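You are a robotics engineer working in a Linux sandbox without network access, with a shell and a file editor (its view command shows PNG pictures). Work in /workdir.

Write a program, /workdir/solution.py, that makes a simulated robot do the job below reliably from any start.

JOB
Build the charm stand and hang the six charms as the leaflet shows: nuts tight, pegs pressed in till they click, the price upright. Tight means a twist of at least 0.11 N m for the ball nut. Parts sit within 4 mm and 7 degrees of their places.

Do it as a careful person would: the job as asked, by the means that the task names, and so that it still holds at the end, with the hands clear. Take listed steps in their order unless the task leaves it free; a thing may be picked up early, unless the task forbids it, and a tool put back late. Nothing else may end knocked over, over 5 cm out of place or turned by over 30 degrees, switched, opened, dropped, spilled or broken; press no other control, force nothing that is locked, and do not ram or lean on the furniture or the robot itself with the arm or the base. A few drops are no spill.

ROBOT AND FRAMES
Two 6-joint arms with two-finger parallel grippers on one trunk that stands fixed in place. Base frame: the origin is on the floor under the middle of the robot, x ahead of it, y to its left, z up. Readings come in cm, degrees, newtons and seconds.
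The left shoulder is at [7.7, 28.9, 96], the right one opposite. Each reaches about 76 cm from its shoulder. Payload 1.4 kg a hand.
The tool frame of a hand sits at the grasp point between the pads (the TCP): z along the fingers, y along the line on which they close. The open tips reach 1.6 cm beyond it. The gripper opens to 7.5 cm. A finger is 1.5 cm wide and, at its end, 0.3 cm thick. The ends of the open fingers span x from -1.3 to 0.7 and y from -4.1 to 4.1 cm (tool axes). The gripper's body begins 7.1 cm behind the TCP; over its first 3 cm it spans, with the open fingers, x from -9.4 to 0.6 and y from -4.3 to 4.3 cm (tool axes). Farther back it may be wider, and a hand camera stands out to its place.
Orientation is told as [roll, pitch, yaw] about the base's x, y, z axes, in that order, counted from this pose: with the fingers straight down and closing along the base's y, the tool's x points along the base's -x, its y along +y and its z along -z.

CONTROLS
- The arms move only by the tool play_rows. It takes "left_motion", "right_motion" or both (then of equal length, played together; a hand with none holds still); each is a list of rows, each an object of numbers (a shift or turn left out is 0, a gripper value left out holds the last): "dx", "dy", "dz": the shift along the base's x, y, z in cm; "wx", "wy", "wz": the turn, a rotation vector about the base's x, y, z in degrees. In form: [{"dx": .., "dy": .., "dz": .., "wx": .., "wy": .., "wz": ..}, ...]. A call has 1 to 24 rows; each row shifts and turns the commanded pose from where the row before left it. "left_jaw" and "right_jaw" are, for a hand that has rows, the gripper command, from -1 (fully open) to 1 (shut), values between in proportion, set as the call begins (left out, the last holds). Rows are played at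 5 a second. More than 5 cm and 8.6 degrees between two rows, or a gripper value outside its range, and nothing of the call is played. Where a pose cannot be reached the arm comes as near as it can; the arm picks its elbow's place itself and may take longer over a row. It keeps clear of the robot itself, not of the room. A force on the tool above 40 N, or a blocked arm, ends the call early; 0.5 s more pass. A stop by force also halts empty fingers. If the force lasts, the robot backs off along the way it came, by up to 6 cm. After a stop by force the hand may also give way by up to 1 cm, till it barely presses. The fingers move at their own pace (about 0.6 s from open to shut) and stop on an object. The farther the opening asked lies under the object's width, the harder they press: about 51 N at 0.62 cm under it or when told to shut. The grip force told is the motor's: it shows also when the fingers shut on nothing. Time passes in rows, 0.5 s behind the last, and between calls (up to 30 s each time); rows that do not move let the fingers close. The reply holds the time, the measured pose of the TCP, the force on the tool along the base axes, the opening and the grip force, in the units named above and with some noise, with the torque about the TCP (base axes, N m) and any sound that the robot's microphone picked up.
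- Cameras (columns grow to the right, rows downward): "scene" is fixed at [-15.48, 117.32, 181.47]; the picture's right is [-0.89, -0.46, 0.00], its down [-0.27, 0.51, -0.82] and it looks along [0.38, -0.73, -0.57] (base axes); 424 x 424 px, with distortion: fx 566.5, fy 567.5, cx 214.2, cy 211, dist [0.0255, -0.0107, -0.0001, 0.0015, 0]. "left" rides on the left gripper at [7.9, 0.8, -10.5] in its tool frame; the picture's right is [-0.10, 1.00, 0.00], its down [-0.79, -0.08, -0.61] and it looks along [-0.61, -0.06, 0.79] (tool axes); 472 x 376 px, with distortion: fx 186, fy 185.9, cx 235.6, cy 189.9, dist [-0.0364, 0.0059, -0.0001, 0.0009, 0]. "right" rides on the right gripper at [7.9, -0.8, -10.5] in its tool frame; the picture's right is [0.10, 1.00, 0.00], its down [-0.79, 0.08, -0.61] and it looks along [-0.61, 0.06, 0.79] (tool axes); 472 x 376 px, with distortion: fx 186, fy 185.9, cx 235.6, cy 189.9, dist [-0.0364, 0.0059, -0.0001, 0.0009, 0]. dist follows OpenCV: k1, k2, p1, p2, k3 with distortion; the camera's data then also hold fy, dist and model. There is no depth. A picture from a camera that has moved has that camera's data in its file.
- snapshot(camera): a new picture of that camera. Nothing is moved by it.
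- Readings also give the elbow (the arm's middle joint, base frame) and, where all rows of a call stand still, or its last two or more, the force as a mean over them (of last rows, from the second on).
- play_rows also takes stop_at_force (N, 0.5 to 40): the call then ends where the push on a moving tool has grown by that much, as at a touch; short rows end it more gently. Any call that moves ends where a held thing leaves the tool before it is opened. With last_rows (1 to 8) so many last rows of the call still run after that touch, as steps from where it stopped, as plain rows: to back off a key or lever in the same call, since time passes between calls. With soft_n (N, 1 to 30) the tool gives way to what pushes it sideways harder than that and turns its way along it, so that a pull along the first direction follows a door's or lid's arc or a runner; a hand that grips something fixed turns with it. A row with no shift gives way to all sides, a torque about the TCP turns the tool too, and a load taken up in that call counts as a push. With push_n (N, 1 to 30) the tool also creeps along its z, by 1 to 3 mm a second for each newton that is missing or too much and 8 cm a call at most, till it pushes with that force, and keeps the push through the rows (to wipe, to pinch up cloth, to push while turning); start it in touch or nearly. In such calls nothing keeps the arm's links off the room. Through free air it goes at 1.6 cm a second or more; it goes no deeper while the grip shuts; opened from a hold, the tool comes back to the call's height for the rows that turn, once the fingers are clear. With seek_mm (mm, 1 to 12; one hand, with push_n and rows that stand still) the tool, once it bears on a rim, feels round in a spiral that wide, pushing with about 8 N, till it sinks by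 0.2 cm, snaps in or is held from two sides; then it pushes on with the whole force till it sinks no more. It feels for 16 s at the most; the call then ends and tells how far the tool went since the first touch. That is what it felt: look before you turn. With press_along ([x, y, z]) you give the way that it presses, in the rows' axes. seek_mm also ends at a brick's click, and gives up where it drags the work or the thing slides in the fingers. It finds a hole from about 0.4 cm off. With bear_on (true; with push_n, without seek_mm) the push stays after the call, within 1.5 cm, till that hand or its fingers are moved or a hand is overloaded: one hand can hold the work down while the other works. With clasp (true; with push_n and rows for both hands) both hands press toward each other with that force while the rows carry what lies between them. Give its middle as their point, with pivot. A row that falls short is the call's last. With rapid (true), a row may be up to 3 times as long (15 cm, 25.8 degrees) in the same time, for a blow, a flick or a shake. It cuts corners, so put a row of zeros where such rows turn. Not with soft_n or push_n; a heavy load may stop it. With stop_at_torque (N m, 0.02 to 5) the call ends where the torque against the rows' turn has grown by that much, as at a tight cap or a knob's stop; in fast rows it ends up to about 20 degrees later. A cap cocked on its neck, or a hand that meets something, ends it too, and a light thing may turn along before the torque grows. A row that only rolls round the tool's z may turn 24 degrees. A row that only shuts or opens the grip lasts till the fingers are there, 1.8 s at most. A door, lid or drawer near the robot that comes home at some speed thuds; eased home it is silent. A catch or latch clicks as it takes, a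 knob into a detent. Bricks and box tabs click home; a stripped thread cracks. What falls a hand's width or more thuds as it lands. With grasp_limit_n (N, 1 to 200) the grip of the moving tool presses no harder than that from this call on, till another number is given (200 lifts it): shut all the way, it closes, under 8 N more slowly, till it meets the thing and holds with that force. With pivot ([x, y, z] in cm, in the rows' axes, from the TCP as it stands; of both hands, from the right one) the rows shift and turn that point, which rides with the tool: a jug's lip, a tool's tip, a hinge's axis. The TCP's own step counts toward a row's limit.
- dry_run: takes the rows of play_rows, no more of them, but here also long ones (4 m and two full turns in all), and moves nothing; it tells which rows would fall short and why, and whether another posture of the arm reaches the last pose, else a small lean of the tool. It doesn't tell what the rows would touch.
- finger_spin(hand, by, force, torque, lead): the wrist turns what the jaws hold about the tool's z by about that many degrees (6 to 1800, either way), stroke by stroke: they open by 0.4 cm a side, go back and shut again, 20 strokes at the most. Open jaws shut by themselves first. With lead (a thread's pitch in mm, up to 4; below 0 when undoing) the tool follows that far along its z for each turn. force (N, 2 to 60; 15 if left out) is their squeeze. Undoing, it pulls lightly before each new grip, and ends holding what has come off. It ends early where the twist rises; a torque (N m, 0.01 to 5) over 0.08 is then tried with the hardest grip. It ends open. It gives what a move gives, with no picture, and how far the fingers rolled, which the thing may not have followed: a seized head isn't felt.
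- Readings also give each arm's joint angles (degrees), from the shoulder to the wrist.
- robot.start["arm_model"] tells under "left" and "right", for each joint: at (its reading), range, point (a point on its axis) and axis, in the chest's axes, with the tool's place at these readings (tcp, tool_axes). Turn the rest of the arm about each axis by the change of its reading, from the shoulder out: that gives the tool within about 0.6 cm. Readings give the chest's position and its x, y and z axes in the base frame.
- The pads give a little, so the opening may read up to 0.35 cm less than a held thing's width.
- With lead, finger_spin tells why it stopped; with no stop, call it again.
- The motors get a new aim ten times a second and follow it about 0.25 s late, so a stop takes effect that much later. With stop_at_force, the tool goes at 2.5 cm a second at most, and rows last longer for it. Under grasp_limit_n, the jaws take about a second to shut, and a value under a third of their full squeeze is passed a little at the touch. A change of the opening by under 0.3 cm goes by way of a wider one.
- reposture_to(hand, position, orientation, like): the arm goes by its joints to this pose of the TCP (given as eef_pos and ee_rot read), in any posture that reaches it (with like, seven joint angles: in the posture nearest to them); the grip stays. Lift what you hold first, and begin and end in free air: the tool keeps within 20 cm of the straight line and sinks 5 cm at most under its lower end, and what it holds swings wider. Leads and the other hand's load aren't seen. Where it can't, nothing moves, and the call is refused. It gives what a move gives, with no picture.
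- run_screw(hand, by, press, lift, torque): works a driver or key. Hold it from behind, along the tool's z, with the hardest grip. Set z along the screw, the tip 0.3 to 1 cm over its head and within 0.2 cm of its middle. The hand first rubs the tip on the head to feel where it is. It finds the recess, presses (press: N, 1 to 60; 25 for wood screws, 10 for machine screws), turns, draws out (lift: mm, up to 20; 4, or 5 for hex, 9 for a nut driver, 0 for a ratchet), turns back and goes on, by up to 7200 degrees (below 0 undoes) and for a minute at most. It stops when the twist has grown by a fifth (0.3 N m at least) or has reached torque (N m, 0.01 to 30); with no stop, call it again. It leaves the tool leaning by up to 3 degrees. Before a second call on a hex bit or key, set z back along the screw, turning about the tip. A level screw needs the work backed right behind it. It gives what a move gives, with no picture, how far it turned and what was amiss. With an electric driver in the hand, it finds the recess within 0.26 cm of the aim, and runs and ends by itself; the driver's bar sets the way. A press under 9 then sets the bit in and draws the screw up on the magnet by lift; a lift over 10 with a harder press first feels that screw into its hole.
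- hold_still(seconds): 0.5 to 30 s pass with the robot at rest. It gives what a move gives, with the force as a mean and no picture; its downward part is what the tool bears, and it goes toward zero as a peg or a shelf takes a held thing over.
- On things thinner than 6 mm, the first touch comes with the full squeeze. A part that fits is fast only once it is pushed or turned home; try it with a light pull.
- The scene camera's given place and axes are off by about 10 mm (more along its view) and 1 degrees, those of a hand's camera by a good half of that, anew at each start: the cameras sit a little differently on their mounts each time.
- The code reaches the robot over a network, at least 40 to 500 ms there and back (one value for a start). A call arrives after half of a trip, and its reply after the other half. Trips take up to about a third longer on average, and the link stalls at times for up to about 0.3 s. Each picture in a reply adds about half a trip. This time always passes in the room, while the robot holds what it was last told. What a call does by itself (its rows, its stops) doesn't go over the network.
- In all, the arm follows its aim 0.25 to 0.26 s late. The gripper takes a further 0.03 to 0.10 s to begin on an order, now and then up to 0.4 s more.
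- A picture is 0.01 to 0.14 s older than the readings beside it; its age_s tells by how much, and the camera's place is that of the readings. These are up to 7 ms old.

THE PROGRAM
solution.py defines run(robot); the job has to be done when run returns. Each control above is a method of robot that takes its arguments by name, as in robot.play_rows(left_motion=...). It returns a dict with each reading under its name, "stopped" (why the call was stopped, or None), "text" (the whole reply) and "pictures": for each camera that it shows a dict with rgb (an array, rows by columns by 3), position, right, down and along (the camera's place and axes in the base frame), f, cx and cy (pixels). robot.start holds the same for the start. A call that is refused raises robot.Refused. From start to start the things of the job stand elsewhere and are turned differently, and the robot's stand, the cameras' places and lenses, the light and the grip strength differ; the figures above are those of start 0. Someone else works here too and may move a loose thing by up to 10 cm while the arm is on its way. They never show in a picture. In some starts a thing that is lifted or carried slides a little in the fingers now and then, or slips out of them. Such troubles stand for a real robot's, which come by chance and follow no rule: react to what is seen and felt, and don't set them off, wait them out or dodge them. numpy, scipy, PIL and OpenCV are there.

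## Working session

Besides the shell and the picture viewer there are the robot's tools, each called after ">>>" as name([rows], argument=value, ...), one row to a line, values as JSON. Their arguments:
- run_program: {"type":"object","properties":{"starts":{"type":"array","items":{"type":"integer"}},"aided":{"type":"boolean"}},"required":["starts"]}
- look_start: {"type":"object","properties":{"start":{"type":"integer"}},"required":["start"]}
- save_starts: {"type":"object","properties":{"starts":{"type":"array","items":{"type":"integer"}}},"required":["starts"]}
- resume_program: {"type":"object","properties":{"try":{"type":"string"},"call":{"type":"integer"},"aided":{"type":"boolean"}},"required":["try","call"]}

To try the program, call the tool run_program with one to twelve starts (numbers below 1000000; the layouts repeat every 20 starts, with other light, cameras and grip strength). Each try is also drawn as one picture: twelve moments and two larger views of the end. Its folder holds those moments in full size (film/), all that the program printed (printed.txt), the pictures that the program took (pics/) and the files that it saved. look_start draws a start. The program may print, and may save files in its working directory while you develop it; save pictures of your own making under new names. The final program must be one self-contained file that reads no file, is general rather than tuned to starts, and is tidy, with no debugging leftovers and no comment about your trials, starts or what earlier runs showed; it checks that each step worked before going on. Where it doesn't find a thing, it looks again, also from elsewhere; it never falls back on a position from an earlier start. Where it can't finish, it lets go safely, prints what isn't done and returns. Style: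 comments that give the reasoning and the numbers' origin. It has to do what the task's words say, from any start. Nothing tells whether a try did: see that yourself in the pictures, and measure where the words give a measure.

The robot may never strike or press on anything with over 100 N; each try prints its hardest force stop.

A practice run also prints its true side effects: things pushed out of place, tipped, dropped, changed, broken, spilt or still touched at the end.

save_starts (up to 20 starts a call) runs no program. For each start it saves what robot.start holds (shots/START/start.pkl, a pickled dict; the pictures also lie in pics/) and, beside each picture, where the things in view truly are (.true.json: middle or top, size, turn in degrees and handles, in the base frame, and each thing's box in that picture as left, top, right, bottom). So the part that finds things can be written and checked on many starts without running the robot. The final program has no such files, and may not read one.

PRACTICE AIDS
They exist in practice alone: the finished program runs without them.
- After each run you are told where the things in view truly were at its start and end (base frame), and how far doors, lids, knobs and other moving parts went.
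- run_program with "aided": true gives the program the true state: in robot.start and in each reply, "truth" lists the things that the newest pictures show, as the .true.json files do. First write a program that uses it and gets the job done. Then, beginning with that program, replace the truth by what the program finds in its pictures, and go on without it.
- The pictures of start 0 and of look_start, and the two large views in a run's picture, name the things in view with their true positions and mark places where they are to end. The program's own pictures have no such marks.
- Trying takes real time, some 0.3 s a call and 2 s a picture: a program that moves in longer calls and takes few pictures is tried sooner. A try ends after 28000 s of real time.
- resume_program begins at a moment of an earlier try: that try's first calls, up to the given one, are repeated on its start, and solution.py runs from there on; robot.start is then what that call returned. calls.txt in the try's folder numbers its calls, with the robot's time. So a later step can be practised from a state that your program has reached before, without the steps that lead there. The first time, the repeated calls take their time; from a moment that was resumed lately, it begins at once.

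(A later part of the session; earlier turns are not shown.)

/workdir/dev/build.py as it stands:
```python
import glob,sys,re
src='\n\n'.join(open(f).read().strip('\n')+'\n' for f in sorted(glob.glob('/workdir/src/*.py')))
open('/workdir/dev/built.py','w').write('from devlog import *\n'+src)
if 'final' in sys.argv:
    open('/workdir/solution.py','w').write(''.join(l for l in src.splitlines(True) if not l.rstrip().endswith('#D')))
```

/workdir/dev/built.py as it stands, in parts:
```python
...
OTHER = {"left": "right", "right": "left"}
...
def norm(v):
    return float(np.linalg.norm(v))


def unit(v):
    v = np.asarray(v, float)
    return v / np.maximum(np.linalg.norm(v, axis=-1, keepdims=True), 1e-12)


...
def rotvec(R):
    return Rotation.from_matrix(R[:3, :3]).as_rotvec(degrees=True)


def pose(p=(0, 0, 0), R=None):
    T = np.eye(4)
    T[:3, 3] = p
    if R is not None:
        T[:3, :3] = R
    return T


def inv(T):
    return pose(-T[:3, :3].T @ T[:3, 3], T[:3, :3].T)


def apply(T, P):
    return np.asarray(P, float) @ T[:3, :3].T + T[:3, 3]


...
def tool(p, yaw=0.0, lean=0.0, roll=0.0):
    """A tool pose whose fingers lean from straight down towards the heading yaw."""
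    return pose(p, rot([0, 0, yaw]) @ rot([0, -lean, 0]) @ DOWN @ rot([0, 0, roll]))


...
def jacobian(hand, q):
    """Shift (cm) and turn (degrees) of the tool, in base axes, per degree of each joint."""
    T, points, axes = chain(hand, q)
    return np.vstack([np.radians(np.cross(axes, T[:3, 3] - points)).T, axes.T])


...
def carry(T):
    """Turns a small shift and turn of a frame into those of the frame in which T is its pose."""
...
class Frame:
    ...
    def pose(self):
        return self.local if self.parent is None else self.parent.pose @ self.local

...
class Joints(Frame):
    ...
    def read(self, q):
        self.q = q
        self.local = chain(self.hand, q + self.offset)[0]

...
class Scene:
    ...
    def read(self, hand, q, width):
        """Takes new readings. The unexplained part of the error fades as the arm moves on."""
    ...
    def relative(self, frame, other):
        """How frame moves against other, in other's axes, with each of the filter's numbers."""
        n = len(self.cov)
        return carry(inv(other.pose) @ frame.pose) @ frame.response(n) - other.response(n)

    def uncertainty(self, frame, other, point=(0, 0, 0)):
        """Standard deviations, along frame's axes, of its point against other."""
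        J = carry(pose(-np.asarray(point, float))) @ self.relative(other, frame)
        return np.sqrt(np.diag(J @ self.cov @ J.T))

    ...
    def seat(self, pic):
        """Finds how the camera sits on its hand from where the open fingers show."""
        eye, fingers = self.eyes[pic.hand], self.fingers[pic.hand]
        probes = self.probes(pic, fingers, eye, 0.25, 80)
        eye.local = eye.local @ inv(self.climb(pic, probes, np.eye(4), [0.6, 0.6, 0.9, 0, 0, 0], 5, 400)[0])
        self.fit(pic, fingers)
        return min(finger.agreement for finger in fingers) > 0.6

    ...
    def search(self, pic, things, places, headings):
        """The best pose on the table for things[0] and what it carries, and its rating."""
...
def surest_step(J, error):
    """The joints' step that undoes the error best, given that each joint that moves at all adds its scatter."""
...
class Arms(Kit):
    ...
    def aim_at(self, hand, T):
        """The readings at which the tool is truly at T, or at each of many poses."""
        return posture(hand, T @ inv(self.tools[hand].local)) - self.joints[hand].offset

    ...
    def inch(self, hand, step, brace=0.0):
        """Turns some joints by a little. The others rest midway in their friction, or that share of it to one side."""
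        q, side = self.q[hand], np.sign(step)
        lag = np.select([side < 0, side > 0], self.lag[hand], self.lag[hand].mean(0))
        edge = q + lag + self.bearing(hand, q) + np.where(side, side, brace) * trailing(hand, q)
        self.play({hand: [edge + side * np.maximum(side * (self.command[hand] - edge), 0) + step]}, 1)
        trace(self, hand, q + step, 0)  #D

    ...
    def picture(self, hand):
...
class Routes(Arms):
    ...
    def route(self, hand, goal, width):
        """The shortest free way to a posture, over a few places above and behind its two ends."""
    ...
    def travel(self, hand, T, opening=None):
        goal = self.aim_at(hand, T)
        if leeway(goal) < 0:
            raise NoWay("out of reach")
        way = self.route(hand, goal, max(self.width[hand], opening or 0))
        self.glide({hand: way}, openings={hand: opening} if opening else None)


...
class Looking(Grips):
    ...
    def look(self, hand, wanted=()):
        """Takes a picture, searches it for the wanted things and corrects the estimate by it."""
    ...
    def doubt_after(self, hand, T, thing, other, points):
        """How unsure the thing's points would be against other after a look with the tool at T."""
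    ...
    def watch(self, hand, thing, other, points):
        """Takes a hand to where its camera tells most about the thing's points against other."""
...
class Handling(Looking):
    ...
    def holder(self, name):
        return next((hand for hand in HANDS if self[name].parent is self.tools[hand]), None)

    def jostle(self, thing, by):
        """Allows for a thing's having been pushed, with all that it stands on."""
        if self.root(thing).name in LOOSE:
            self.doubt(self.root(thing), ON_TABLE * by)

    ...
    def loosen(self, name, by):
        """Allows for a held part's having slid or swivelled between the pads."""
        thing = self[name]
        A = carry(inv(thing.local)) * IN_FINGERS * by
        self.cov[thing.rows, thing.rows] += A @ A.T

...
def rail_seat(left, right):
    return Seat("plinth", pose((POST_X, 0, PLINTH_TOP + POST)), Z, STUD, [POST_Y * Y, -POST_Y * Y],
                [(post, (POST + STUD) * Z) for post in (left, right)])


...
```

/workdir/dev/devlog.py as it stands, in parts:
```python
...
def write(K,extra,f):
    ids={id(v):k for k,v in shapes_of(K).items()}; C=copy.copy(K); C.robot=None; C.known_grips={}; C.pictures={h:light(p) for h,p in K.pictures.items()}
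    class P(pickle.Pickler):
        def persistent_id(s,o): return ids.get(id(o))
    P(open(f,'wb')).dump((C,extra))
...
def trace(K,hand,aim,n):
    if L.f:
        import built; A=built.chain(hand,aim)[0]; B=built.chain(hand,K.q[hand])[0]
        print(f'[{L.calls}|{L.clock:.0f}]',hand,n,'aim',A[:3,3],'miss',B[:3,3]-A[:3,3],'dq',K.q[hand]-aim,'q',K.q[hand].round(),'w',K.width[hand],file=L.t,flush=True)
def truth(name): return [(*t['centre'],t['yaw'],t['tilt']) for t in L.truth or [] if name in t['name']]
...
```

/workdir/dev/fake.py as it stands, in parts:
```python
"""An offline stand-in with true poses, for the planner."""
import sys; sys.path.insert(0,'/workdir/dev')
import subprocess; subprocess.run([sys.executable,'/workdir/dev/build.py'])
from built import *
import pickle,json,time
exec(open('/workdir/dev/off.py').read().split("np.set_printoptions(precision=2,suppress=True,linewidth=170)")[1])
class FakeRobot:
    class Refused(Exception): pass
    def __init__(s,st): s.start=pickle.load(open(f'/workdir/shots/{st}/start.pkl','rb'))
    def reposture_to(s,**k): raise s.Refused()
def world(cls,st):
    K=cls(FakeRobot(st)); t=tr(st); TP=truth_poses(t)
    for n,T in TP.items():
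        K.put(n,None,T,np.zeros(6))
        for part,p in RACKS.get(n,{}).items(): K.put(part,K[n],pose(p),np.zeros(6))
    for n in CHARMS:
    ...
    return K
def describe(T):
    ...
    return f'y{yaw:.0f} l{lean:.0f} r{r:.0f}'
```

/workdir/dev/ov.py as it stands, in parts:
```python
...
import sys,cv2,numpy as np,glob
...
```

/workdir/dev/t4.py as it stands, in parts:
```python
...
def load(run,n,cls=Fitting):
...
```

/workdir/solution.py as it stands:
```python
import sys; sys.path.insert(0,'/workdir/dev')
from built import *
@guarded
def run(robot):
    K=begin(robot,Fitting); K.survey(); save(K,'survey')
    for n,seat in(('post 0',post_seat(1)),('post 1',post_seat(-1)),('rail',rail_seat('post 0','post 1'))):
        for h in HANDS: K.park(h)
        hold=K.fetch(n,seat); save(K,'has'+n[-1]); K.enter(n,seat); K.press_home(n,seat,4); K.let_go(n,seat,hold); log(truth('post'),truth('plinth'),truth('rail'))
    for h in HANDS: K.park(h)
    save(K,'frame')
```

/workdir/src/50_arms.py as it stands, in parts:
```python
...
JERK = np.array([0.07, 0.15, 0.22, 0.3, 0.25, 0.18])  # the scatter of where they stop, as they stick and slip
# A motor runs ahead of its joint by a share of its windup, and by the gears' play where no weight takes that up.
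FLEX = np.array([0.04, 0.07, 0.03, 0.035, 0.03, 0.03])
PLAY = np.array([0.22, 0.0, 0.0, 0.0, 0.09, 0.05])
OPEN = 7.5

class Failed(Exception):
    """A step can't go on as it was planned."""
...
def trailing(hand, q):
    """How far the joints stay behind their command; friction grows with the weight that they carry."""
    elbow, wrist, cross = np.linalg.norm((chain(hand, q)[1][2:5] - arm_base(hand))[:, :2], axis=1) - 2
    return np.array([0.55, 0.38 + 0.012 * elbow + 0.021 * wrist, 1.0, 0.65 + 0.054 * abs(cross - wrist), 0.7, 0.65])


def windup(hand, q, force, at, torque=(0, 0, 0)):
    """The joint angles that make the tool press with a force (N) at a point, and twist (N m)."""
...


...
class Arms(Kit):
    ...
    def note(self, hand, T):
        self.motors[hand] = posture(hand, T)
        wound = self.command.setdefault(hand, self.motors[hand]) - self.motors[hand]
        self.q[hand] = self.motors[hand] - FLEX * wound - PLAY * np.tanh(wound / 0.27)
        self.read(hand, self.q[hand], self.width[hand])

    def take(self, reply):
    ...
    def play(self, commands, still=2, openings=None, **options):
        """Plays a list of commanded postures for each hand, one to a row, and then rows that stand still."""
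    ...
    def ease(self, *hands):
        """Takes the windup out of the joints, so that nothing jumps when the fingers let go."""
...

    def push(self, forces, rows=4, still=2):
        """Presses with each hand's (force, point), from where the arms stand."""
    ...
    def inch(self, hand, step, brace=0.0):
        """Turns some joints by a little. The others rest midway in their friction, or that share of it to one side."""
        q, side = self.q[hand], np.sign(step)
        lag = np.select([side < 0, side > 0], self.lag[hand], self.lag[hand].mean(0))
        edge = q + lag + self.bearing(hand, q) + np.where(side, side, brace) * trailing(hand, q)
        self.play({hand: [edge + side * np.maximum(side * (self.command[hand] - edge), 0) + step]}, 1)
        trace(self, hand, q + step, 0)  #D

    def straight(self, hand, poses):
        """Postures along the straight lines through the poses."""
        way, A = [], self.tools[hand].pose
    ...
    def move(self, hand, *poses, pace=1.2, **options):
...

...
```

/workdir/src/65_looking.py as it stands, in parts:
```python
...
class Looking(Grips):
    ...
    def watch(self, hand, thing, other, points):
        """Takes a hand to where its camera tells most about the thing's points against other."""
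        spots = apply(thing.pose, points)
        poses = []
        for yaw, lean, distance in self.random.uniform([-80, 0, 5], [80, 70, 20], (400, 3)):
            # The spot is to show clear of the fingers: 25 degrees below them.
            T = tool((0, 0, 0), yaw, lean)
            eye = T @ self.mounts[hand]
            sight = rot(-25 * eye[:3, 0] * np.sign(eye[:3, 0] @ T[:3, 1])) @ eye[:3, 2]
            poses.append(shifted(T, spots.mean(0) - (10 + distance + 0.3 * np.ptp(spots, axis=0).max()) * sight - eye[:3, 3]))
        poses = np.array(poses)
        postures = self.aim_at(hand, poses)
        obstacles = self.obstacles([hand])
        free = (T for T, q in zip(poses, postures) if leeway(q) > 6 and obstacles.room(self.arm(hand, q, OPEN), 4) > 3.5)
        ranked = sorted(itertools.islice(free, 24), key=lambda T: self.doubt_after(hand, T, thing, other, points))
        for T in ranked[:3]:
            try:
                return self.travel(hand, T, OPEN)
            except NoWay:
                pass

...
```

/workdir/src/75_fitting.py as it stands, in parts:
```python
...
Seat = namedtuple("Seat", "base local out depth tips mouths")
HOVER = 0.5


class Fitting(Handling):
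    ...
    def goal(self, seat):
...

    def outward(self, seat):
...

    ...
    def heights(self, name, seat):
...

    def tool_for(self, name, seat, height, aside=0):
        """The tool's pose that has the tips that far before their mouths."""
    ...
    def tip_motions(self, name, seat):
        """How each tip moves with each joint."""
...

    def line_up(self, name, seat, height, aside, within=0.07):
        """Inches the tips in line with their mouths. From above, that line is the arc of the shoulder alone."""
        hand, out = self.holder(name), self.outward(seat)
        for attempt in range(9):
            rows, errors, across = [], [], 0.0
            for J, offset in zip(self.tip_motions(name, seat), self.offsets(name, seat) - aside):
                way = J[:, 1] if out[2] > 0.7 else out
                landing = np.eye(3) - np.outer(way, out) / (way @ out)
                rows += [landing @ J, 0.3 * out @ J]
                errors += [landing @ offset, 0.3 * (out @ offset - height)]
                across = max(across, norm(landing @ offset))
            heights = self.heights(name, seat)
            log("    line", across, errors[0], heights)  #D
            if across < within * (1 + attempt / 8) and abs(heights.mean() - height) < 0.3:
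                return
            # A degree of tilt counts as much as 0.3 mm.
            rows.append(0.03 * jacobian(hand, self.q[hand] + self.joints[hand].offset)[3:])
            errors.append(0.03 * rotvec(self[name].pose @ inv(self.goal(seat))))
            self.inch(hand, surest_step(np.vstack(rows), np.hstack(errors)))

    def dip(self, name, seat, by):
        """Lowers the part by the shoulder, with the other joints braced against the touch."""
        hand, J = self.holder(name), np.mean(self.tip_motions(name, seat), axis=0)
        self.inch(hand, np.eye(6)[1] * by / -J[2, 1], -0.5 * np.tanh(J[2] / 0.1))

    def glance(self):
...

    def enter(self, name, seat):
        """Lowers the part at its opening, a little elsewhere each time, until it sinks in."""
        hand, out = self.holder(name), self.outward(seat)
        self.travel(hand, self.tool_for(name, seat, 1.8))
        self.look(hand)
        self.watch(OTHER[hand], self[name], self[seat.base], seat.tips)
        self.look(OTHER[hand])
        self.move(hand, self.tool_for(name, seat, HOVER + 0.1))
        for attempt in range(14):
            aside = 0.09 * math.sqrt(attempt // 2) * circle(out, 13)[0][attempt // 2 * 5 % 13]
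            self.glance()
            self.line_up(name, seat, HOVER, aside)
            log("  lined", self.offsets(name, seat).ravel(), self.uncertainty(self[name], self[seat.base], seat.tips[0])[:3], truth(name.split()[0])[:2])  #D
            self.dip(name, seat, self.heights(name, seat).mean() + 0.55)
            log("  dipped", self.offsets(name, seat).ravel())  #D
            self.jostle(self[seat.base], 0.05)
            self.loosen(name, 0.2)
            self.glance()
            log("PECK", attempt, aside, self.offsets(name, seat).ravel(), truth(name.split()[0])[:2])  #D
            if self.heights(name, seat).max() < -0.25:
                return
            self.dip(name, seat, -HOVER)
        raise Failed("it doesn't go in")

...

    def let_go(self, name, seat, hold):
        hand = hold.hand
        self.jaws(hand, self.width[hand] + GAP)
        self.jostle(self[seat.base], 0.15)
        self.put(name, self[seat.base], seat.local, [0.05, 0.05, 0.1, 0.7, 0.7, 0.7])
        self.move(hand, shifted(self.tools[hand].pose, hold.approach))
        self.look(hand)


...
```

```bash
cd /workdir && python3 - <<'E'
p='src/50_arms.py'; s=open(p).read()
s=s.replace('''# A motor runs ahead of its joint by a share of its windup, and by the gears' play where no weight takes that up.
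FLEX = np.array([0.04, 0.07, 0.03, 0.035, 0.03, 0.03])
PLAY = np.array([0.22, 0.0, 0.0, 0.0, 0.09, 0.05])
''','''# A motor runs ahead of its joint by a share of its windup. The first joint, which carries no
# weight, also stays behind within its gears' play. (Measured against the hand cameras' pictures.)
FLEX = np.array([0.03, 0.085, 0.03, 0.035, 0.14, 0.07])
PLAY = np.array([0.18, 0, 0, 0, 0, 0])
''')
s=s.replace('''        wound = self.command.setdefault(hand, self.motors[hand]) - self.motors[hand]
        self.q[hand] = self.motors[hand] - FLEX * wound - PLAY * np.tanh(wound / 0.27)
''','''        wound = self.command.setdefault(hand, self.motors[hand]) - self.motors[hand]
        gears = self.motors[hand] - FLEX * np.clip(wound, -2.5, 2.5)
        self.q[hand] = np.clip(self.q.get(hand, gears), gears - PLAY, gears + PLAY)
''')
s=s.replace('''        self.play({hand: [edge + side * np.maximum(side * (self.command[hand] - edge), 0) + step]}, 1)
        trace(self, hand, q + step, 0)  #D
''','''        self.play({hand: [edge + side * np.maximum(side * (self.command[hand] - edge), 0) + step]}, 1)
        trace(self, hand, q + step, 0)  #D
        if not np.any(brace):
            self.lag[hand] += 0.3 * np.clip(q + step - self.q[hand], -0.6, 0.6) * np.array([side < 0, side > 0])
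''')
s=s.replace("np.array([0.55, 0.38","np.array([0.5, 0.38")
open(p,'w').write(s)

p='src/75_fitting.py'; s=open(p).read()
a=s.index('    def enter('); b=s.index('    def let_go(')
s=s[:a]+'''    def guesses(self, name, seat, count=500):
        """Errors that the estimate of the tips may have, most of all along the sight of the hand that holds them."""
        thing, eye = self[name], self.eyes[self.holder(name)]
        J = np.vstack([thing.pose[:3, :3] @ (carry(pose(-np.asarray(tip))) @ self.relative(self[base], thing))[:3]
                       for tip, (base, _) in zip(seat.tips, seat.mouths)])
        errors = self.random.multivariate_normal(np.zeros(len(J)), 0.5 * J @ self.cov @ J.T, count).reshape(count, -1, 3)
        sight = unit(apply(thing.pose, seat.tips).mean(0) - eye.pose[:3, 3])
        return errors + self.random.normal(size=(count, 1, 1)) * 0.14 * sight + self.random.normal(size=(count, 1, 3)) * 0.05

    def enter(self, name, seat):
        """Lowers the part at its opening until it sinks in, and returns the error of the estimate.

        Each miss rules out the errors with which it would have gone in, and tells the rim's height."""
        hand, out = self.holder(name), self.outward(seat)

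        def apart(a, b):
            return np.linalg.norm(np.cross(a - b, out), axis=-1).max(-1)

        self.travel(hand, self.tool_for(name, seat, 1.8))
        self.look(hand)
        self.watch(OTHER[hand], self[name], self[seat.base], seat.tips)
        self.look(OTHER[hand])
        self.move(hand, self.tool_for(name, seat, HOVER + 0.1))
        self.glance()
        errors = self.guesses(name, seat)
        odds, near = np.ones(len(errors)), np.exp(-0.5 * (apart(errors[:, None], errors) / CATCH) ** 2)
        for attempt in range(20):
            best = near[(near @ odds).argmax()] * odds
            error = np.tensordot(best / best.sum(), errors, 1)
            self.line_up(name, seat, HOVER, error)
            log("  lined", self.offsets(name, seat).ravel(), self.uncertainty(self[name], self[seat.base], seat.tips[0])[:3], truth(name.split()[0])[:2])  #D
            self.dip(name, seat, ((self.offsets(name, seat) - error) @ out).mean() + 0.55)
            log("  dipped", self.offsets(name, seat).ravel())  #D
            self.jostle(self[seat.base], 0.05)
            self.loosen(name, 0.2)
            self.glance()
            offsets = self.offsets(name, seat)
            log("PECK", attempt, error.ravel(), offsets.ravel(), truth(name.split()[0])[:2])  #D
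            if ((offsets - error) @ out).max() < -0.3:
                return error.mean(0)
            odds *= 1 - 0.8 * np.exp(-0.5 * (apart(offsets, errors) / CATCH) ** 2)
            odds *= np.exp(-0.5 * (((offsets - errors) @ out).min(1) / (0.06 * (1 + attempt))) ** 2) + 0.01
            self.dip(name, seat, -HOVER)
        raise Failed("it doesn't go in")

    def press_home(self, name, seat, error, force):
        hand, out = self.holder(name), self.outward(seat)
        self.move(hand, self.tool_for(name, seat, -seat.depth, error), pace=0.5, free=False)
        log("  lowered", self.offsets(name, seat).ravel(), truth(name.split()[0])[:2])  #D
        self.push({hand: (-force * out, apply(self[name].pose, seat.tips).mean(0))})
        log("  pressed", self.offsets(name, seat).ravel(), truth(name.split()[0])[:2])  #D
        self.ease(hand)

'''+s[b:]
s=s.replace("HOVER = 0.5\n","HOVER = 0.5\nCATCH = 0.08  # about how far off its middle a chamfered hole still takes a part\n")
s=s.replace("            heights = self.heights(name, seat)\n","            heights = (self.offsets(name, seat) - aside) @ out\n")
open(p,'w').write(s)
E
sed -i 's/K.enter(n,seat); K.press_home(n,seat,4)/K.press_home(n,seat,K.enter(n,seat),3)/' solution.py; python3 dev/build.py; grep -E "PECK|lined" runs/015_start0/log.txt | tail -28 | cut -c1-200 | grep PECK;  grep -E "PECK|pressed" runs/015_start2/log.txt | tail -3 | cut -c1-200; python3 dev/ov.py 015_start0 2 0.8 $(grep -E "LOOK" runs/015_start0/log.txt | tail -2 | sed 's/.*LOOK \([0-9]*\).*/\1/')
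```

```text
[200|258] PECK 0 [-0.  0.  0.] [ 0.16  0.3  -0.03  0.23  0.27  0.02] [(67.7, -6.4, 92.8, -88.0, 90)]
[207|263] PECK 1 [-0.  0.  0.] [ 0.25  0.25 -0.05  0.25  0.22 -0.04] [(67.8, -6.5, 92.8, -88.0, 90)]
[217|271] PECK 2 [ 0.07 -0.06  0.  ] [ 0.26  0.16  0.    0.26  0.13 -0.06] [(67.8, -6.5, 92.8, -88.0, 91)]
[227|279] PECK 3 [ 0.07 -0.06  0.  ] [ 0.34  0.15  0.01  0.31  0.12 -0.05] [(67.8, -6.5, 92.8, -88.0, 91)]
[238|288] PECK 4 [-0.02  0.13  0.  ] [ 0.23  0.37  0.02  0.22  0.33 -0.04] [(67.7, -6.3, 92.8, -88.0, 92)]
[250|298] PECK 5 [-0.02  0.13  0.  ] [ 0.23  0.4  -0.    0.18  0.35 -0.05] [(67.7, -6.4, 92.8, -88.0, 93)]
[263|310] PECK 6 [-0.09 -0.13  0.  ] [ 0.14  0.11 -0.51  0.19  0.07 -0.06] [(67.7, -6.6, 92.5, -88.0, 92)]
[274|318] PECK 7 [-0.09 -0.13  0.  ] [ 0.05  0.06 -0.02  0.13  0.01 -0.06] [(67.6, -6.7, 92.8, -88.0, 92)]
[283|325] PECK 8 [ 0.17  0.04 -0.  ] [0.37 0.33 0.01 0.46 0.28 0.28] [(68.0, -6.5, 93.0, -88.0, 92)]
[296|336] PECK 9 [ 0.17  0.04 -0.  ] [ 0.37  0.26 -0.02  0.41  0.2  -0.05] [(67.9, -6.6, 92.8, -88.0, 91)]
[311|349] PECK 10 [-0.18  0.09  0.  ] [-0.06  0.26 -0.39  0.11  0.19 -0.09] [(67.5, -6.5, 92.6, -88.0, 90)]
[322|358] PECK 11 [-0.18  0.09  0.  ] [-0.06  0.23 -0.6   0.13  0.17 -0.09] [(67.6, -6.5, 92.5, -88.0, 90)]
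[331|365] PECK 12 [ 0.08 -0.21  0.  ] [ 0.34 -0.05  0.    0.31 -0.13 -0.03] [(67.9, -6.9, 92.8, -88.0, 91)]
[339|370] PECK 13 [ 0.08 -0.21  0.  ] [ 0.28  0.07  0.    0.31  0.   -0.05] [(67.8, -6.8, 92.8, -88.0, 91)]
[167|183]   pressed [ 0.44  0.1  -0.85] [(61.6, 9.5, 82.9, -90.0, 0), (62.1, -18.8, 83.3, 88.0, 3)]
[207|249] PECK 0 [-0.  0.  0.] [ 0.07  0.14 -0.55  0.03  0.17 -0.87] [(61.7, -4.8, 91.9, -90.0, 88)]
[209|254]   pressed [-0.08 -0.1  -3.17 -0.13 -0.07 -3.19] [(61.7, -4.7, 89.5, -90.0, 90)]
```

View /workdir/v/a.png

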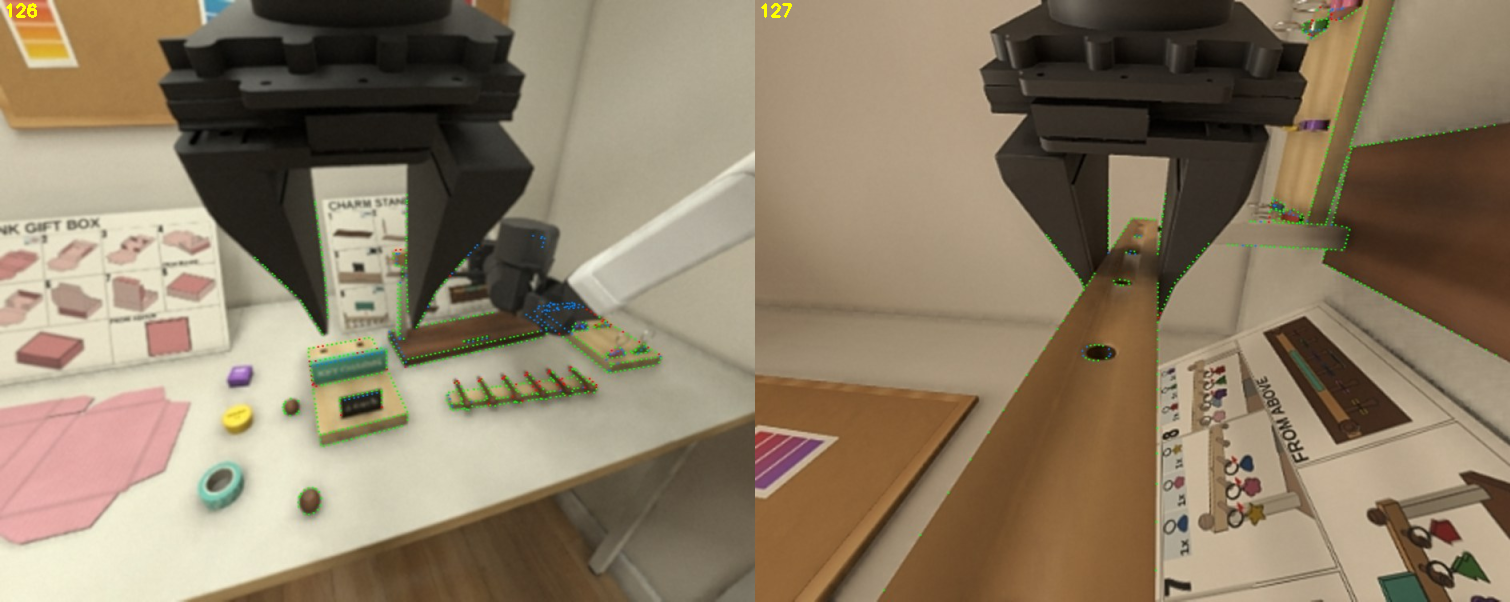

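```bash
cd /workdir/dev && cat > /tmp/t.py <<'E'
import sys; sys.path.insert(0,'/workdir/dev')
from t4 import *
K,p,t=load('015_start0',127); K.pictures={'left':p,'right':p}
seat=rail_seat('post 0','post 1')
def tv(h,T,o):
    print(T[:3,3],describe(T),K.doubt_after(h,T,K['rail'],K['plinth'],seat.tips),K.aim_at(h,T)); print(K.route(h,K.aim_at(h,T),7.5))
K.travel=tv
t=time.time(); K.watch('left',K['rail'],K['plinth'],seat.tips); print(time.time()-t, K.tools['left'].pose[:3,3],K.doubt_after('left',K.tools['left'].pose,K['rail'],K['plinth'],seat.tips))
E
python3 /tmp/t.py; grep -n "\[18[4-9]" ../runs/015_start0/trace.txt | cut -c1-150
```

```text
[53.93 15.55 92.22] y-54 l14 r0 0.0926525876061932 [ 16.52  57.43  32.24  77.97  81.35 -35.64]
[array([ 16.52,  57.43,  32.24,  77.97,  81.35, -35.64])]
0.11522126197814941 [ 29.83  21.86 105.08] 0.0926525876061932
97:[184|238] left 19 aim [ 30.15  21.99 103.78] miss [-0.12 -0.19 -0.05] dq [ 0.43  0.19 -0.11  0.27 -0.02  0.22] q [ 20. -16. 106.  65.  94.   9.] w 
98:[186|247] right 33 aim [67.92 -6.45 95.15] miss [-0.15  0.27 -0.24] dq [ 0.32  0.23 -0.03 -0.06  0.27 -0.41] q [ 31.  60.  80. -52. 149.  88.] w 2.
99:[189|249] right 2 aim [67.66 -6.35 94.04] miss [-0.05  0.07 -0.38] dq [ 0.1   0.32 -0.02  0.17  0.13  0.14] q [ 32.  61.  80. -52. 149.  89.] w 2.3
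```

```bash
cd /workdir/dev && grep -E "^\[18[5-9]" ../runs/015_start0/log.txt | cut -c1-100; cat > /tmp/t.py <<'E'
import sys; sys.path.insert(0,'/workdir/dev')
from t4 import *
import re
n=int(re.search(r'\[188.*LOOK (\d+)',open('/workdir/runs/015_start0/log.txt').read())[1])
K,p,t=load('015_start0',n)
seat=rail_seat('post 0','post 1')
def tv(h,T,o):
    print(T[:3,3],describe(T),K.doubt_after(h,T,K['rail'],K['plinth'],seat.tips),K.aim_at(h,T)); print(K.route(h,K.aim_at(h,T),7.5))
K.travel=tv
for i in range(6):
  t=time.time(); K.watch('left',K['rail'],K['plinth'],seat.tips); print(time.time()-t, K.doubt_after('left',K.tools['left'].pose,K['rail'],K['plinth'],seat.tips))
E
python3 /tmp/t.py
```

```text
[187|247] LOOK 70 right rail:0.98/52 flower:0.29/14 house:0.55/11
[188|247] LOOK 71 left peg4:0.50/18 rail:0.88/8 star:0.57/7
0.1022796630859375 0.11091239163974828
[56.04 16.72 91.55] y-58 l18 r0 0.14661568500648647 [ 13.77  60.03  28.15  77.5   77.26 -42.45]
[array([ 13.77,  60.03,  28.15,  77.5 ,  77.26, -42.45])]
0.14825654029846191 0.11091239163974828
[57.72 17.85 89.86] y-62 l22 r0 0.14659467346165259 [ 11.1   61.11  30.34  73.29  72.86 -48.72]
[array([ 11.1 ,  61.11,  30.34,  73.29,  72.86, -48.72])]
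0.16427969932556152 0.11091239163974828
[51.95 14.49 87.49] y-48 l27 r0 0.14656591355371434 [ 16.08  36.12  82.14  37.08  76.02 -28.49]
[array([ 16.08,  36.12,  82.14,  37.08,  76.02, -28.49])]
0.20575952529907227 0.11091239163974828
[51.74 14.36 88.56] y-48 l25 r0 0.14656802966415783 [ 16.79  36.93  77.78  42.47  77.59 -27.84]
[array([ 16.79,  36.93,  77.78,  42.47,  77.59, -27.84])]
0.18622159957885742 0.11091239163974828
0.1537325382232666 0.11091239163974828
```

```bash
cd /workdir && python3 - <<'E'
p='src/65_looking.py'; s=open(p).read()
a=s.index("        poses = []\n        for yaw, lean, distance"); b=s.index("        poses = np.array(poses)")
s=s[:a]+'''        poses = []
        for yaw, lean, distance, aside, below in self.random.uniform([-80, 0, 14, -0.7, 0.1], [80, 75, 40, 0.7, 0.7], (900, 5)):
            # The gripper fills the other half of the picture.
            eye = tool((0, 0, 0), yaw, lean) @ self.mounts[hand]
            eye[:3, 3] = spots.mean(0) - distance * eye[:3, :3] @ unit([aside, -below, 1])
            poses.append(eye @ inv(self.mounts[hand]))
'''+s[b:]
s=s.replace("itertools.islice(free, 24)","itertools.islice(free, 40)")
open(p,'w').write(s)
p='src/75_fitting.py'; s=open(p).read()
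s=s.replace('''            self.dip(name, seat, ((self.offsets(name, seat) - error) @ out).mean() + 0.55)
''','''            landing = self.landing(name, seat, error)[1] + error
            self.dip(name, seat, ((self.offsets(name, seat) - error) @ out).max() + 0.5)
''')
s=s.replace('''            odds *= 1 - 0.8 * np.exp(-0.5 * (apart(offsets, errors) / CATCH) ** 2)
            odds *= np.exp(-0.5 * (((offsets - errors) @ out).min(1) / (0.06 * (1 + attempt))) ** 2) + 0.01
''','''            sunk = (offsets - error) @ out < -0.3
            caught = np.exp(-0.5 * (np.linalg.norm(np.cross(landing - errors, out), axis=-1) / CATCH) ** 2)
            odds *= np.where(sunk, caught + 0.05, 1 - 0.8 * caught).prod(1)
            odds *= np.exp(-0.5 * (((offsets - errors) @ out)[:, ~sunk].min(1) / (0.06 * (1 + attempt))) ** 2) + 0.01
''')
a=s.index("    def line_up("); b=s.index("    def dip(")
s=s[:a]+'''    def landing(self, name, seat, error):
        """Where the tips will meet their mouths, and how that changes with each joint.

        From above they come by the shoulder alone, which is the smoothest joint."""
        out, motions, places = self.outward(seat), [], []
        for J, offset in zip(self.tip_motions(name, seat), self.offsets(name, seat) - error):
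            way = J[:, 1] if out[2] > 0.7 else out
            project = np.eye(3) - np.outer(way, out) / (way @ out)
            motions.append(project @ J)
            places.append(project @ offset)
        return np.vstack(motions), np.array(places)

    def line_up(self, name, seat, height, error, within=0.06):
        """Inches the tips in line with their mouths, and that far before them."""
        hand, out = self.holder(name), self.outward(seat)
        for attempt in range(10):
            J, places = self.landing(name, seat, error)
            high = (self.offsets(name, seat) - error) @ out - height
            log("    line", places.ravel(), high)  #D
            if np.linalg.norm(places, axis=1).max() < within * (1 + attempt / 8) and abs(high.mean()) < 0.3:
                return
            # The height matters less, and a degree of tilt as much as 0.3 mm.
            J = np.vstack([J, 0.3 * out @ self.tip_motions(name, seat), 0.03 * jacobian(hand, self.q[hand])[3:]])
            wrong = np.hstack([places.ravel(), 0.3 * high, 0.03 * rotvec(self[name].pose @ inv(self.goal(seat)))])
            self.inch(hand, surest_step(J, wrong))

'''+s[b:]
open(p,'w').write(s)
E
python3 dev/build.py; cd dev; python3 /tmp/t.py | grep -v array
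```

```text
[62.94 15.5  96.99] y-69 l75 r-0 0.09490469185321676 [  0.45  44.6   70.22  10.33  26.6  -32.8 ]
0.18474650382995605 0.11091239163974828
[ 68.49   7.91 101.18] y-40 l66 r0 0.08486644691729132 [ 14.17  49.68  48.85  17.33  66.51 -11.14]
0.4594731330871582 0.11091239163974828
[ 57.26   7.83 106.98] y-65 l58 r-0 0.09385152028570326 [ 13.75  38.65  46.18  49.44  48.88 -33.24]
0.3085594177246094 0.11091239163974828
[ 57.8   11.74 107.01] y-20 l50 r0 0.08941783275511388 [19.15 28.59 60.32 39.84 89.93  0.14]
0.5285351276397705 0.11091239163974828
[ 59.95  10.62 109.51] y-47 l54 r-0 0.08982536511249521 [ 13.59  43.6   30.42  55.73  63.93 -20.43]
0.5100510120391846 0.11091239163974828
[ 67.18  10.96 101.06] y-34 l68 r0 0.08837241098306153 [12.67 39.89 67.99  5.11 70.8  -8.07]
0.3881857395172119 0.11091239163974828
```

>>> run_program(starts=[0,2,7], aided=true)

```text
start 0: the program ran to its end; ended at 374 s after 288 calls; force stops 0; side effects: none; picture: runs/016_start0/film.png
truly, at the start (base frame, cm): stand plinth middle [65.1, -6.6, 74.9], turned -89.0 degrees; stand post middle [66.0, 23.4, 83.5], turned -89.0 degrees; stand post middle [66.1, 16.4, 83.5], turned -89.0 degrees; peg rail middle [41.6, 6.8, 75.2], turned -91.0 degrees; star charm middle [58.1, -34.5, 77.8], turned -95.0 degrees; flower charm middle [49.7, -28.1, 77.9], turned -95.0 degrees; cloud charm middle [67.1, -35.3, 77.5], turned -95.0 degrees; butterfly charm middle [58.6, -29.0, 77.8], turned -95.0 degrees; tree charm middle [49.2, -33.7, 77.8], turned -95.0 degrees; house charm middle [67.6, -29.8, 77.8], turned -95.0 degrees; header sign middle [57.6, 19.7, 77.9], turned -89.0 degrees; price board middle [49.6, 19.5, 77.7], turned -89.0 degrees; ball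 nut middle [39.8, 27.7, 75.2], turned 30.0 degrees; ball nut middle [54.6, 29.6, 75.2], turned 90.0 degrees; charm peg middle [49.6, 3.5, 75.8], turned -97.0 degrees; charm peg middle [49.1, -0.5, 75.8], turned -97.0 degrees
truly, at the end (base frame, cm): stand plinth middle [65.0, -6.6, 74.9], turned -89.0 degrees; stand post middle [67.1, 7.7, 82.9], turned -89.0 degrees; stand post middle [67.3, -20.8, 82.9], turned 90.0 degrees; peg rail middle [66.6, -6.5, 89.5], turned -87.0 degrees; star charm middle [58.1, -34.5, 77.8], turned -95.0 degrees; flower charm middle [49.7, -28.1, 77.9], turned -95.0 degrees; cloud charm middle [67.1, -35.3, 77.5], turned -95.0 degrees; butterfly charm middle [58.6, -29.0, 77.8], turned -95.0 degrees; tree charm middle [49.2, -33.7, 77.8], turned -95.0 degrees; house charm middle [67.6, -29.8, 77.8], turned -95.0 degrees; header sign middle [57.5, 19.7, 77.9], turned -89.0 degrees; price board middle [49.5, 19.5, 77.7], turned -89.0 degrees; ball nut middle [39.8, 27.7, 75.2], turned 30.0 degrees; ball nut middle [54.6, 29.6, 75.2], turned 90.0 degrees; charm peg middle [49.6, 3.5, 75.8], turned -97.0 degrees; charm peg middle [49.1, -0.5, 75.8], turned -97.0 degrees

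start 2: the program ran to its end; ended at 242 s after 141 calls; force stops 0; side effects: none; picture: runs/016_start2/film.png
truly, at the start (base frame, cm): stand plinth middle [59.2, -4.7, 74.9], turned -90.0 degrees; stand post middle [66.0, 27.4, 83.5], turned -90.0 degrees; stand post middle [66.0, 20.4, 83.5], turned -90.0 degrees; peg rail middle [37.0, -8.1, 75.2], turned -89.0 degrees; star charm middle [56.8, -34.4, 77.8], turned -90.0 degrees; flower charm middle [47.8, -28.8, 77.9], turned -90.0 degrees; cloud charm middle [65.8, -34.4, 77.5], turned -90.0 degrees; butterfly charm middle [56.8, -28.8, 77.8], turned -90.0 degrees; tree charm middle [47.8, -34.4, 77.8], turned -90.0 degrees; house charm middle [65.8, -28.8, 77.8], turned -90.0 degrees; header sign middle [57.5, 24.0, 77.9], turned -90.0 degrees; price board middle [49.5, 24.0, 77.7], turned -90.0 degrees; ball nut middle [39.2, 21.5, 75.2], turned -31.0 degrees; ball nut middle [39.4, 12.0, 75.2], turned -87.0 degrees; charm peg middle [48.5, 6.8, 75.8], turned -92.0 degrees; charm peg middle [48.3, 2.7, 75.8], turned -92.0 degrees
truly, at the end (base frame, cm): stand plinth middle [59.1, -4.7, 74.9], turned -90.0 degrees; stand post middle [61.4, 9.5, 82.9], turned -90.0 degrees; stand post middle [61.3, -18.9, 82.9], turned 89.0 degrees; peg rail middle [61.4, -4.7, 89.5], turned -90.0 degrees; star charm middle [56.8, -34.4, 77.8], turned -90.0 degrees; flower charm middle [47.8, -28.8, 77.9], turned -90.0 degrees; cloud charm middle [65.8, -34.4, 77.5], turned -90.0 degrees; butterfly charm middle [56.8, -28.8, 77.8], turned -90.0 degrees; tree charm middle [47.8, -34.4, 77.8], turned -90.0 degrees; house charm middle [65.8, -28.8, 77.8], turned -90.0 degrees; header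 sign middle [57.5, 24.0, 77.9], turned -90.0 degrees; price board middle [49.5, 24.0, 77.7], turned -90.0 degrees; ball nut middle [39.2, 21.5, 75.2], turned -31.0 degrees; ball nut middle [39.4, 12.0, 75.2], turned -87.0 degrees; charm peg middle [48.5, 6.8, 75.8], turned -92.0 degrees; charm peg middle [48.3, 2.7, 75.8], turned -92.0 degrees

start 7: the program ran to its end; ended at 113 s after 77 calls; force stops 0; side effects: cs post1 is still touched; picture: runs/016_start7/film.png
truly, at the start (base frame, cm): stand plinth middle [59.4, -3.0, 74.9], turned -99.0 degrees; stand post middle [61.7, 28.0, 83.5], turned -82.0 degrees; stand post middle [62.7, 21.1, 83.5], turned -82.0 degrees; peg rail middle [35.7, -9.3, 75.2], turned -83.0 degrees; star charm middle [51.5, -38.6, 77.8], turned -110.0 degrees; flower charm middle [44.9, -30.3, 77.9], turned -110.0 degrees; cloud charm middle [59.9, -41.6, 77.5], turned -110.0 degrees; butterfly charm middle [53.3, -33.3, 77.8], turned -110.0 degrees; tree charm middle [43.0, -35.6, 77.8], turned -110.0 degrees; house charm middle [61.8, -36.3, 77.8], turned -110.0 degrees; header sign middle [53.8, 23.4, 77.9], turned -82.0 degrees; price board middle [45.9, 22.2, 77.7], turned -82.0 degrees; ball nut middle [39.2, 22.3, 75.2], turned 5.0 degrees; ball nut middle [36.6, 31.7, 75.2], turned 99.0 degrees; charm peg middle [43.7, 3.9, 75.8], turned -86.0 degrees; charm peg middle [44.0, -0.2, 75.8], turned -86.0 degrees
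truly, at the end (base frame, cm): stand plinth middle [59.4, -3.0, 74.9], turned -99.0 degrees; stand post middle [63.7, 10.7, 82.9], turned -98.0 degrees; stand post middle [59.4, -17.4, 84.6], turned -99.0 degrees; peg rail middle [35.7, -9.3, 75.2], turned -83.0 degrees; star charm middle [51.5, -38.6, 77.8], turned -110.0 degrees; flower charm middle [44.9, -30.3, 77.9], turned -110.0 degrees; cloud charm middle [59.9, -41.6, 77.5], turned -110.0 degrees; butterfly charm middle [53.3, -33.3, 77.8], turned -110.0 degrees; tree charm middle [43.0, -35.6, 77.8], turned -110.0 degrees; house charm middle [61.8, -36.3, 77.8], turned -110.0 degrees; header sign middle [53.8, 23.4, 77.9], turned -82.0 degrees; price board middle [45.9, 22.2, 77.7], turned -82.0 degrees; ball nut middle [39.2, 22.3, 75.2], turned 5.0 degrees; ball nut middle [36.6, 31.7, 75.2], turned 99.0 degrees; charm peg middle [43.7, 3.9, 75.8], turned -86.0 degrees; charm peg middle [44.0, -0.2, 75.8], turned -86.0 degrees
```

```bash
cd /workdir && for s in 0 2 7; do echo == $s; grep -E "PECK|pressed|lowered|CRASH|Error|Failed|surprise|CHECKPOINT frame|!!" runs/016_start$s/log.txt | cut -c1-170 | head -50; done
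```

```text
== 0
[21|34]    surprise kit rack 15.42 22.41 8.61
[21|34]    surprise plinth 19.38 24.84 5.78
[25|41]    surprise kit rack 13.02 19.99 5.29
[25|41]    surprise plinth 16.76 25.89 7.3
[31|45] PECK 0 [ 0.01 -0.   -0.  ] [-0.06  0.02 -0.9 ] [(67.1, 7.8, 83.5, -89.0, 1), (66.1, 16.4, 83.5, -89.0, 0)]
[32|48]   lowered [ 0.11 -0.05 -1.39] [(67.2, 7.7, 82.9, -89.0, 0), (66.1, 16.4, 83.5, -89.0, 0)]
[33|50]   pressed [ 0.13  0.04 -1.4 ] [(67.2, 7.7, 82.9, -89.0, 0), (66.1, 16.4, 83.5, -89.0, 0)]
[74|124] PECK 0 [ 0.01  0.   -0.  ] [0.31 0.06 0.07] [(67.1, 7.7, 82.9, -89.0, 0), (67.7, -20.7, 84.5, 90.0, 1)]
[81|130] PECK 1 [-0.12 -0.01  0.04] [ 0.04 -0.02 -0.61] [(67.1, 7.7, 82.9, -89.0, 0), (67.5, -20.8, 83.8, 90.0, 1)]
[82|132]   lowered [-0.06 -0.1  -1.39] [(67.1, 7.7, 82.9, -89.0, 0), (67.4, -20.8, 82.9, 90.0, 0)]
[83|134]   pressed [-0.07 -0.12 -1.46] [(67.1, 7.7, 82.9, -89.0, 0), (67.4, -20.8, 82.9, 90.0, 0)]
[91|154]    surprise peg rack 11.72 15.96 4.17
[91|154]    surprise rail 17.45 22.9 8.31
[113|196]    surprise rail 9.76 13.79 4.52
[116|198]    surprise plinth 23.8 28.67 6.15
[116|198]    surprise rail 10.02 14.05 10.91
[123|204] PECK 0 [ 0.09 -0.   -0.02 -0.05 -0.    0.  ] [ 0.2   0.05 -0.08  0.23  0.18  0.04] [(67.2, -6.5, 92.8, -89.0, 88)]
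[132|213] PECK 1 [-0.01  0.03 -0.05  0.1   0.03 -0.04] [ 0.17  0.04 -0.05  0.23  0.18 -0.02] [(67.1, -6.5, 92.7, -89.0, 88)]
[143|223] PECK 2 [ 0.18  0.01 -0.07 -0.16  0.    0.01] [ 0.28  0.03 -0.05  0.04  0.17  0.13] [(67.0, -6.5, 92.8, -89.0, 89)]
[153|233] PECK 3 [ 0.11  0.08 -0.07  0.22  0.08 -0.05] [ 0.21  0.05 -0.03  0.28  0.19  0.03] [(67.1, -6.5, 92.8, -88.0, 89)]
[167|247] PECK 4 [-0.16  0.   -0.05  0.18 -0.01 -0.06] [-0.01  0.09 -0.03  0.39  0.24  0.08] [(67.0, -6.4, 92.8, -88.0, 88)]
[176|255] PECK 5 [-0.35 -0.07 -0.04 -0.08 -0.09 -0.02] [-0.17 -0.1  -0.02  0.12  0.04 -0.24] [(66.7, -6.6, 92.7, -88.0, 87)]
[185|263] PECK 6 [-0.1   0.07 -0.04  0.36  0.06 -0.08] [ 0.04  0.1  -0.01  0.56  0.24  0.08] [(67.0, -6.4, 92.8, -87.0, 86)]
[198|276] PECK 7 [ 0.36 -0.05 -0.07  0.14 -0.08 -0.04] [ 0.28 -0.02 -0.02  0.3   0.12 -0.07] [(67.1, -6.5, 92.7, -88.0, 87)]
[212|290] PECK 8 [ 0.09  0.21 -0.07  0.46  0.2  -0.13] [ 0.24  0.2  -0.03  0.64  0.34  0.09] [(67.2, -6.3, 92.8, -87.0, 87)]
[225|302] PECK 9 [ 0.32  0.05 -0.06 -0.26  0.05  0.01] [ 0.32  0.13 -0.02 -0.08  0.26  0.11] [(66.8, -6.3, 92.8, -89.0, 87)]
[238|314] PECK 10 [-0.38 -0.11 -0.04 -0.11 -0.13 -0.04] [-0.18 -0.12  0.01  0.24  0.02  0.08] [(66.8, -6.6, 92.8, -88.0, 89)]
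[252|328] PECK 11 [ 0.48  0.16 -0.04  0.    0.16 -0.01] [ 0.55  0.18 -0.03  0.11  0.32  0.23] [(67.2, -6.3, 92.9, -90.0, 87)]
[261|337] PECK 12 [ 0.1  -0.17 -0.09 -0.08 -0.17 -0.08] [ 0.22 -0.12 -0.    0.15  0.01  0.07] [(67.0, -6.6, 92.8, -89.0, 86)]
[270|345] PECK 13 [-0.38  0.   -0.01  0.23 -0.01 -0.09] [-0.36 -0.01 -0.58  0.46  0.14  0.02] [(66.8, -6.4, 92.5, -87.0, 85)]
[279|354] PECK 14 [-0.46 -0.03 -0.01  0.15 -0.04 -0.09] [-0.38 -0.08 -0.72  0.29  0.05 -0.61] [(66.7, -6.5, 92.1, -87.0, 84)]
[280|357]   lowered [-0.05 -0.1  -3.17 -0.15  0.02 -3.04] [(66.7, -6.5, 89.7, -88.0, 87)]
[281|359]   pressed [-0.04 -0.08 -3.35 -0.13  0.04 -3.14] [(66.7, -6.5, 89.6, -88.0, 87)]
[288|373] CHECKPOINT frame call 288
== 2
[7|12]    surprise peg rack 13.86 17.89 4.24
[31|46] PECK 0 [-0.  0.  0.] [ 0.03  0.02 -0.43] [(61.5, 9.7, 84.0, -89.0, 2), (66.0, 20.5, 83.5, -90.0, 0)]
[32|48]   lowered [ 0.01 -0.08 -1.38] [(61.4, 9.5, 82.9, -89.0, 0), (66.0, 20.5, 83.5, -90.0, 0)]
[33|50]   pressed [ 0.02 -0.09 -1.44] [(61.4, 9.5, 82.9, -89.0, 0), (66.0, 20.5, 83.5, -90.0, 0)]
[74|123] PECK 0 [-0.01 -0.   -0.  ] [0.23 0.09 0.09] [(61.4, 9.5, 82.9, -89.0, 0), (61.5, -18.8, 84.5, 89.0, 1)]
[80|128] PECK 1 [-0.11 -0.02  0.05] [-0.02  0.02  0.  ] [(61.4, 9.5, 82.9, -89.0, 0), (61.4, -18.8, 84.4, 89.0, 0)]
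[88|135] PECK 2 [-0.07 -0.01  0.04] [ 0.01 -0.02 -0.32] [(61.4, 9.5, 82.9, -89.0, 0), (61.3, -18.9, 84.1, 89.0, 0)]
[89|137]   lowered [-0.03 -0.02 -1.46] [(61.4, 9.5, 82.9, -89.0, 0), (61.3, -18.9, 82.9, 89.0, 0)]
[90|139]   pressed [-0.07  0.04 -1.44] [(61.4, 9.5, 82.9, -89.0, 0), (61.2, -18.9, 82.9, 89.0, 0)]
[125|216]    surprise plinth 15.21 24.35 5.03
[132|221] PECK 0 [ 0.01 -0.   -0.    0.01 -0.   -0.01] [-0.04  0.09 -0.71 -0.05  0.14 -1.1 ] [(61.3, -4.5, 91.9, -90.0, 88)]
[133|223]   lowered [ 0.11 -0.08 -3.12  0.16 -0.02 -3.22] [(61.5, -4.7, 89.5, -90.0, 89)]
[134|225]   pressed [ 0.15 -0.12 -3.26  0.15 -0.06 -3.3 ] [(61.5, -4.7, 89.5, -90.0, 89)]
[141|242] CHECKPOINT frame call 141
== 7
[21|36]    surprise plinth 16.12 20.79 6.18
[30|47] PECK 0 [ 0.01 -0.   -0.  ] [ 0.15 -0.07  0.11] [(64.0, 10.7, 84.5, -98.0, 1), (62.7, 21.1, 83.5, -82.0, 0)]
[37|53] PECK 1 [-0.11  0.01  0.08] [-0.02 -0.02  0.  ] [(63.9, 10.7, 84.4, -98.0, 1), (62.7, 21.1, 83.5, -82.0, 0)]
[44|59] PECK 2 [-0.06 -0.01  0.06] [-0.01  0.02 -0.21] [(63.9, 10.8, 84.2, -98.0, 1), (62.7, 21.1, 83.5, -82.0, 0)]
[52|67] PECK 3 [ 0.01 -0.01  0.03] [-0.    0.05 -0.55] [(63.8, 10.8, 83.9, -97.0, 1), (62.7, 21.1, 83.5, -82.0, 0)]
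[53|69]   lowered [ 0.03  0.05 -1.46] [(63.7, 10.7, 82.9, -98.0, 0), (62.7, 21.1, 83.5, -82.0, 0)]
[54|71]   pressed [-0.01 -0.04 -1.5 ] [(63.7, 10.7, 82.9, -98.0, 0), (62.7, 21.1, 83.5, -82.0, 0)]
[76|112]   !! play_rows stops so far: 1 | stopped in row 2 (left hand): the arm was blocked; the commanded pose is now the measured one
[77|113]   !! reposture_to stops so far: 1
[77|113] CRASH eat,K.enter(n,seat),3); K.let_go(n,seat,hold); log(truth('post'),truth('plinth'),truth('rail'))
    raise Failed(reply["stopped"])
built.Failed: stopped in row 2 (left hand): the arm was blocked; the commanded pose is now the measured one
```

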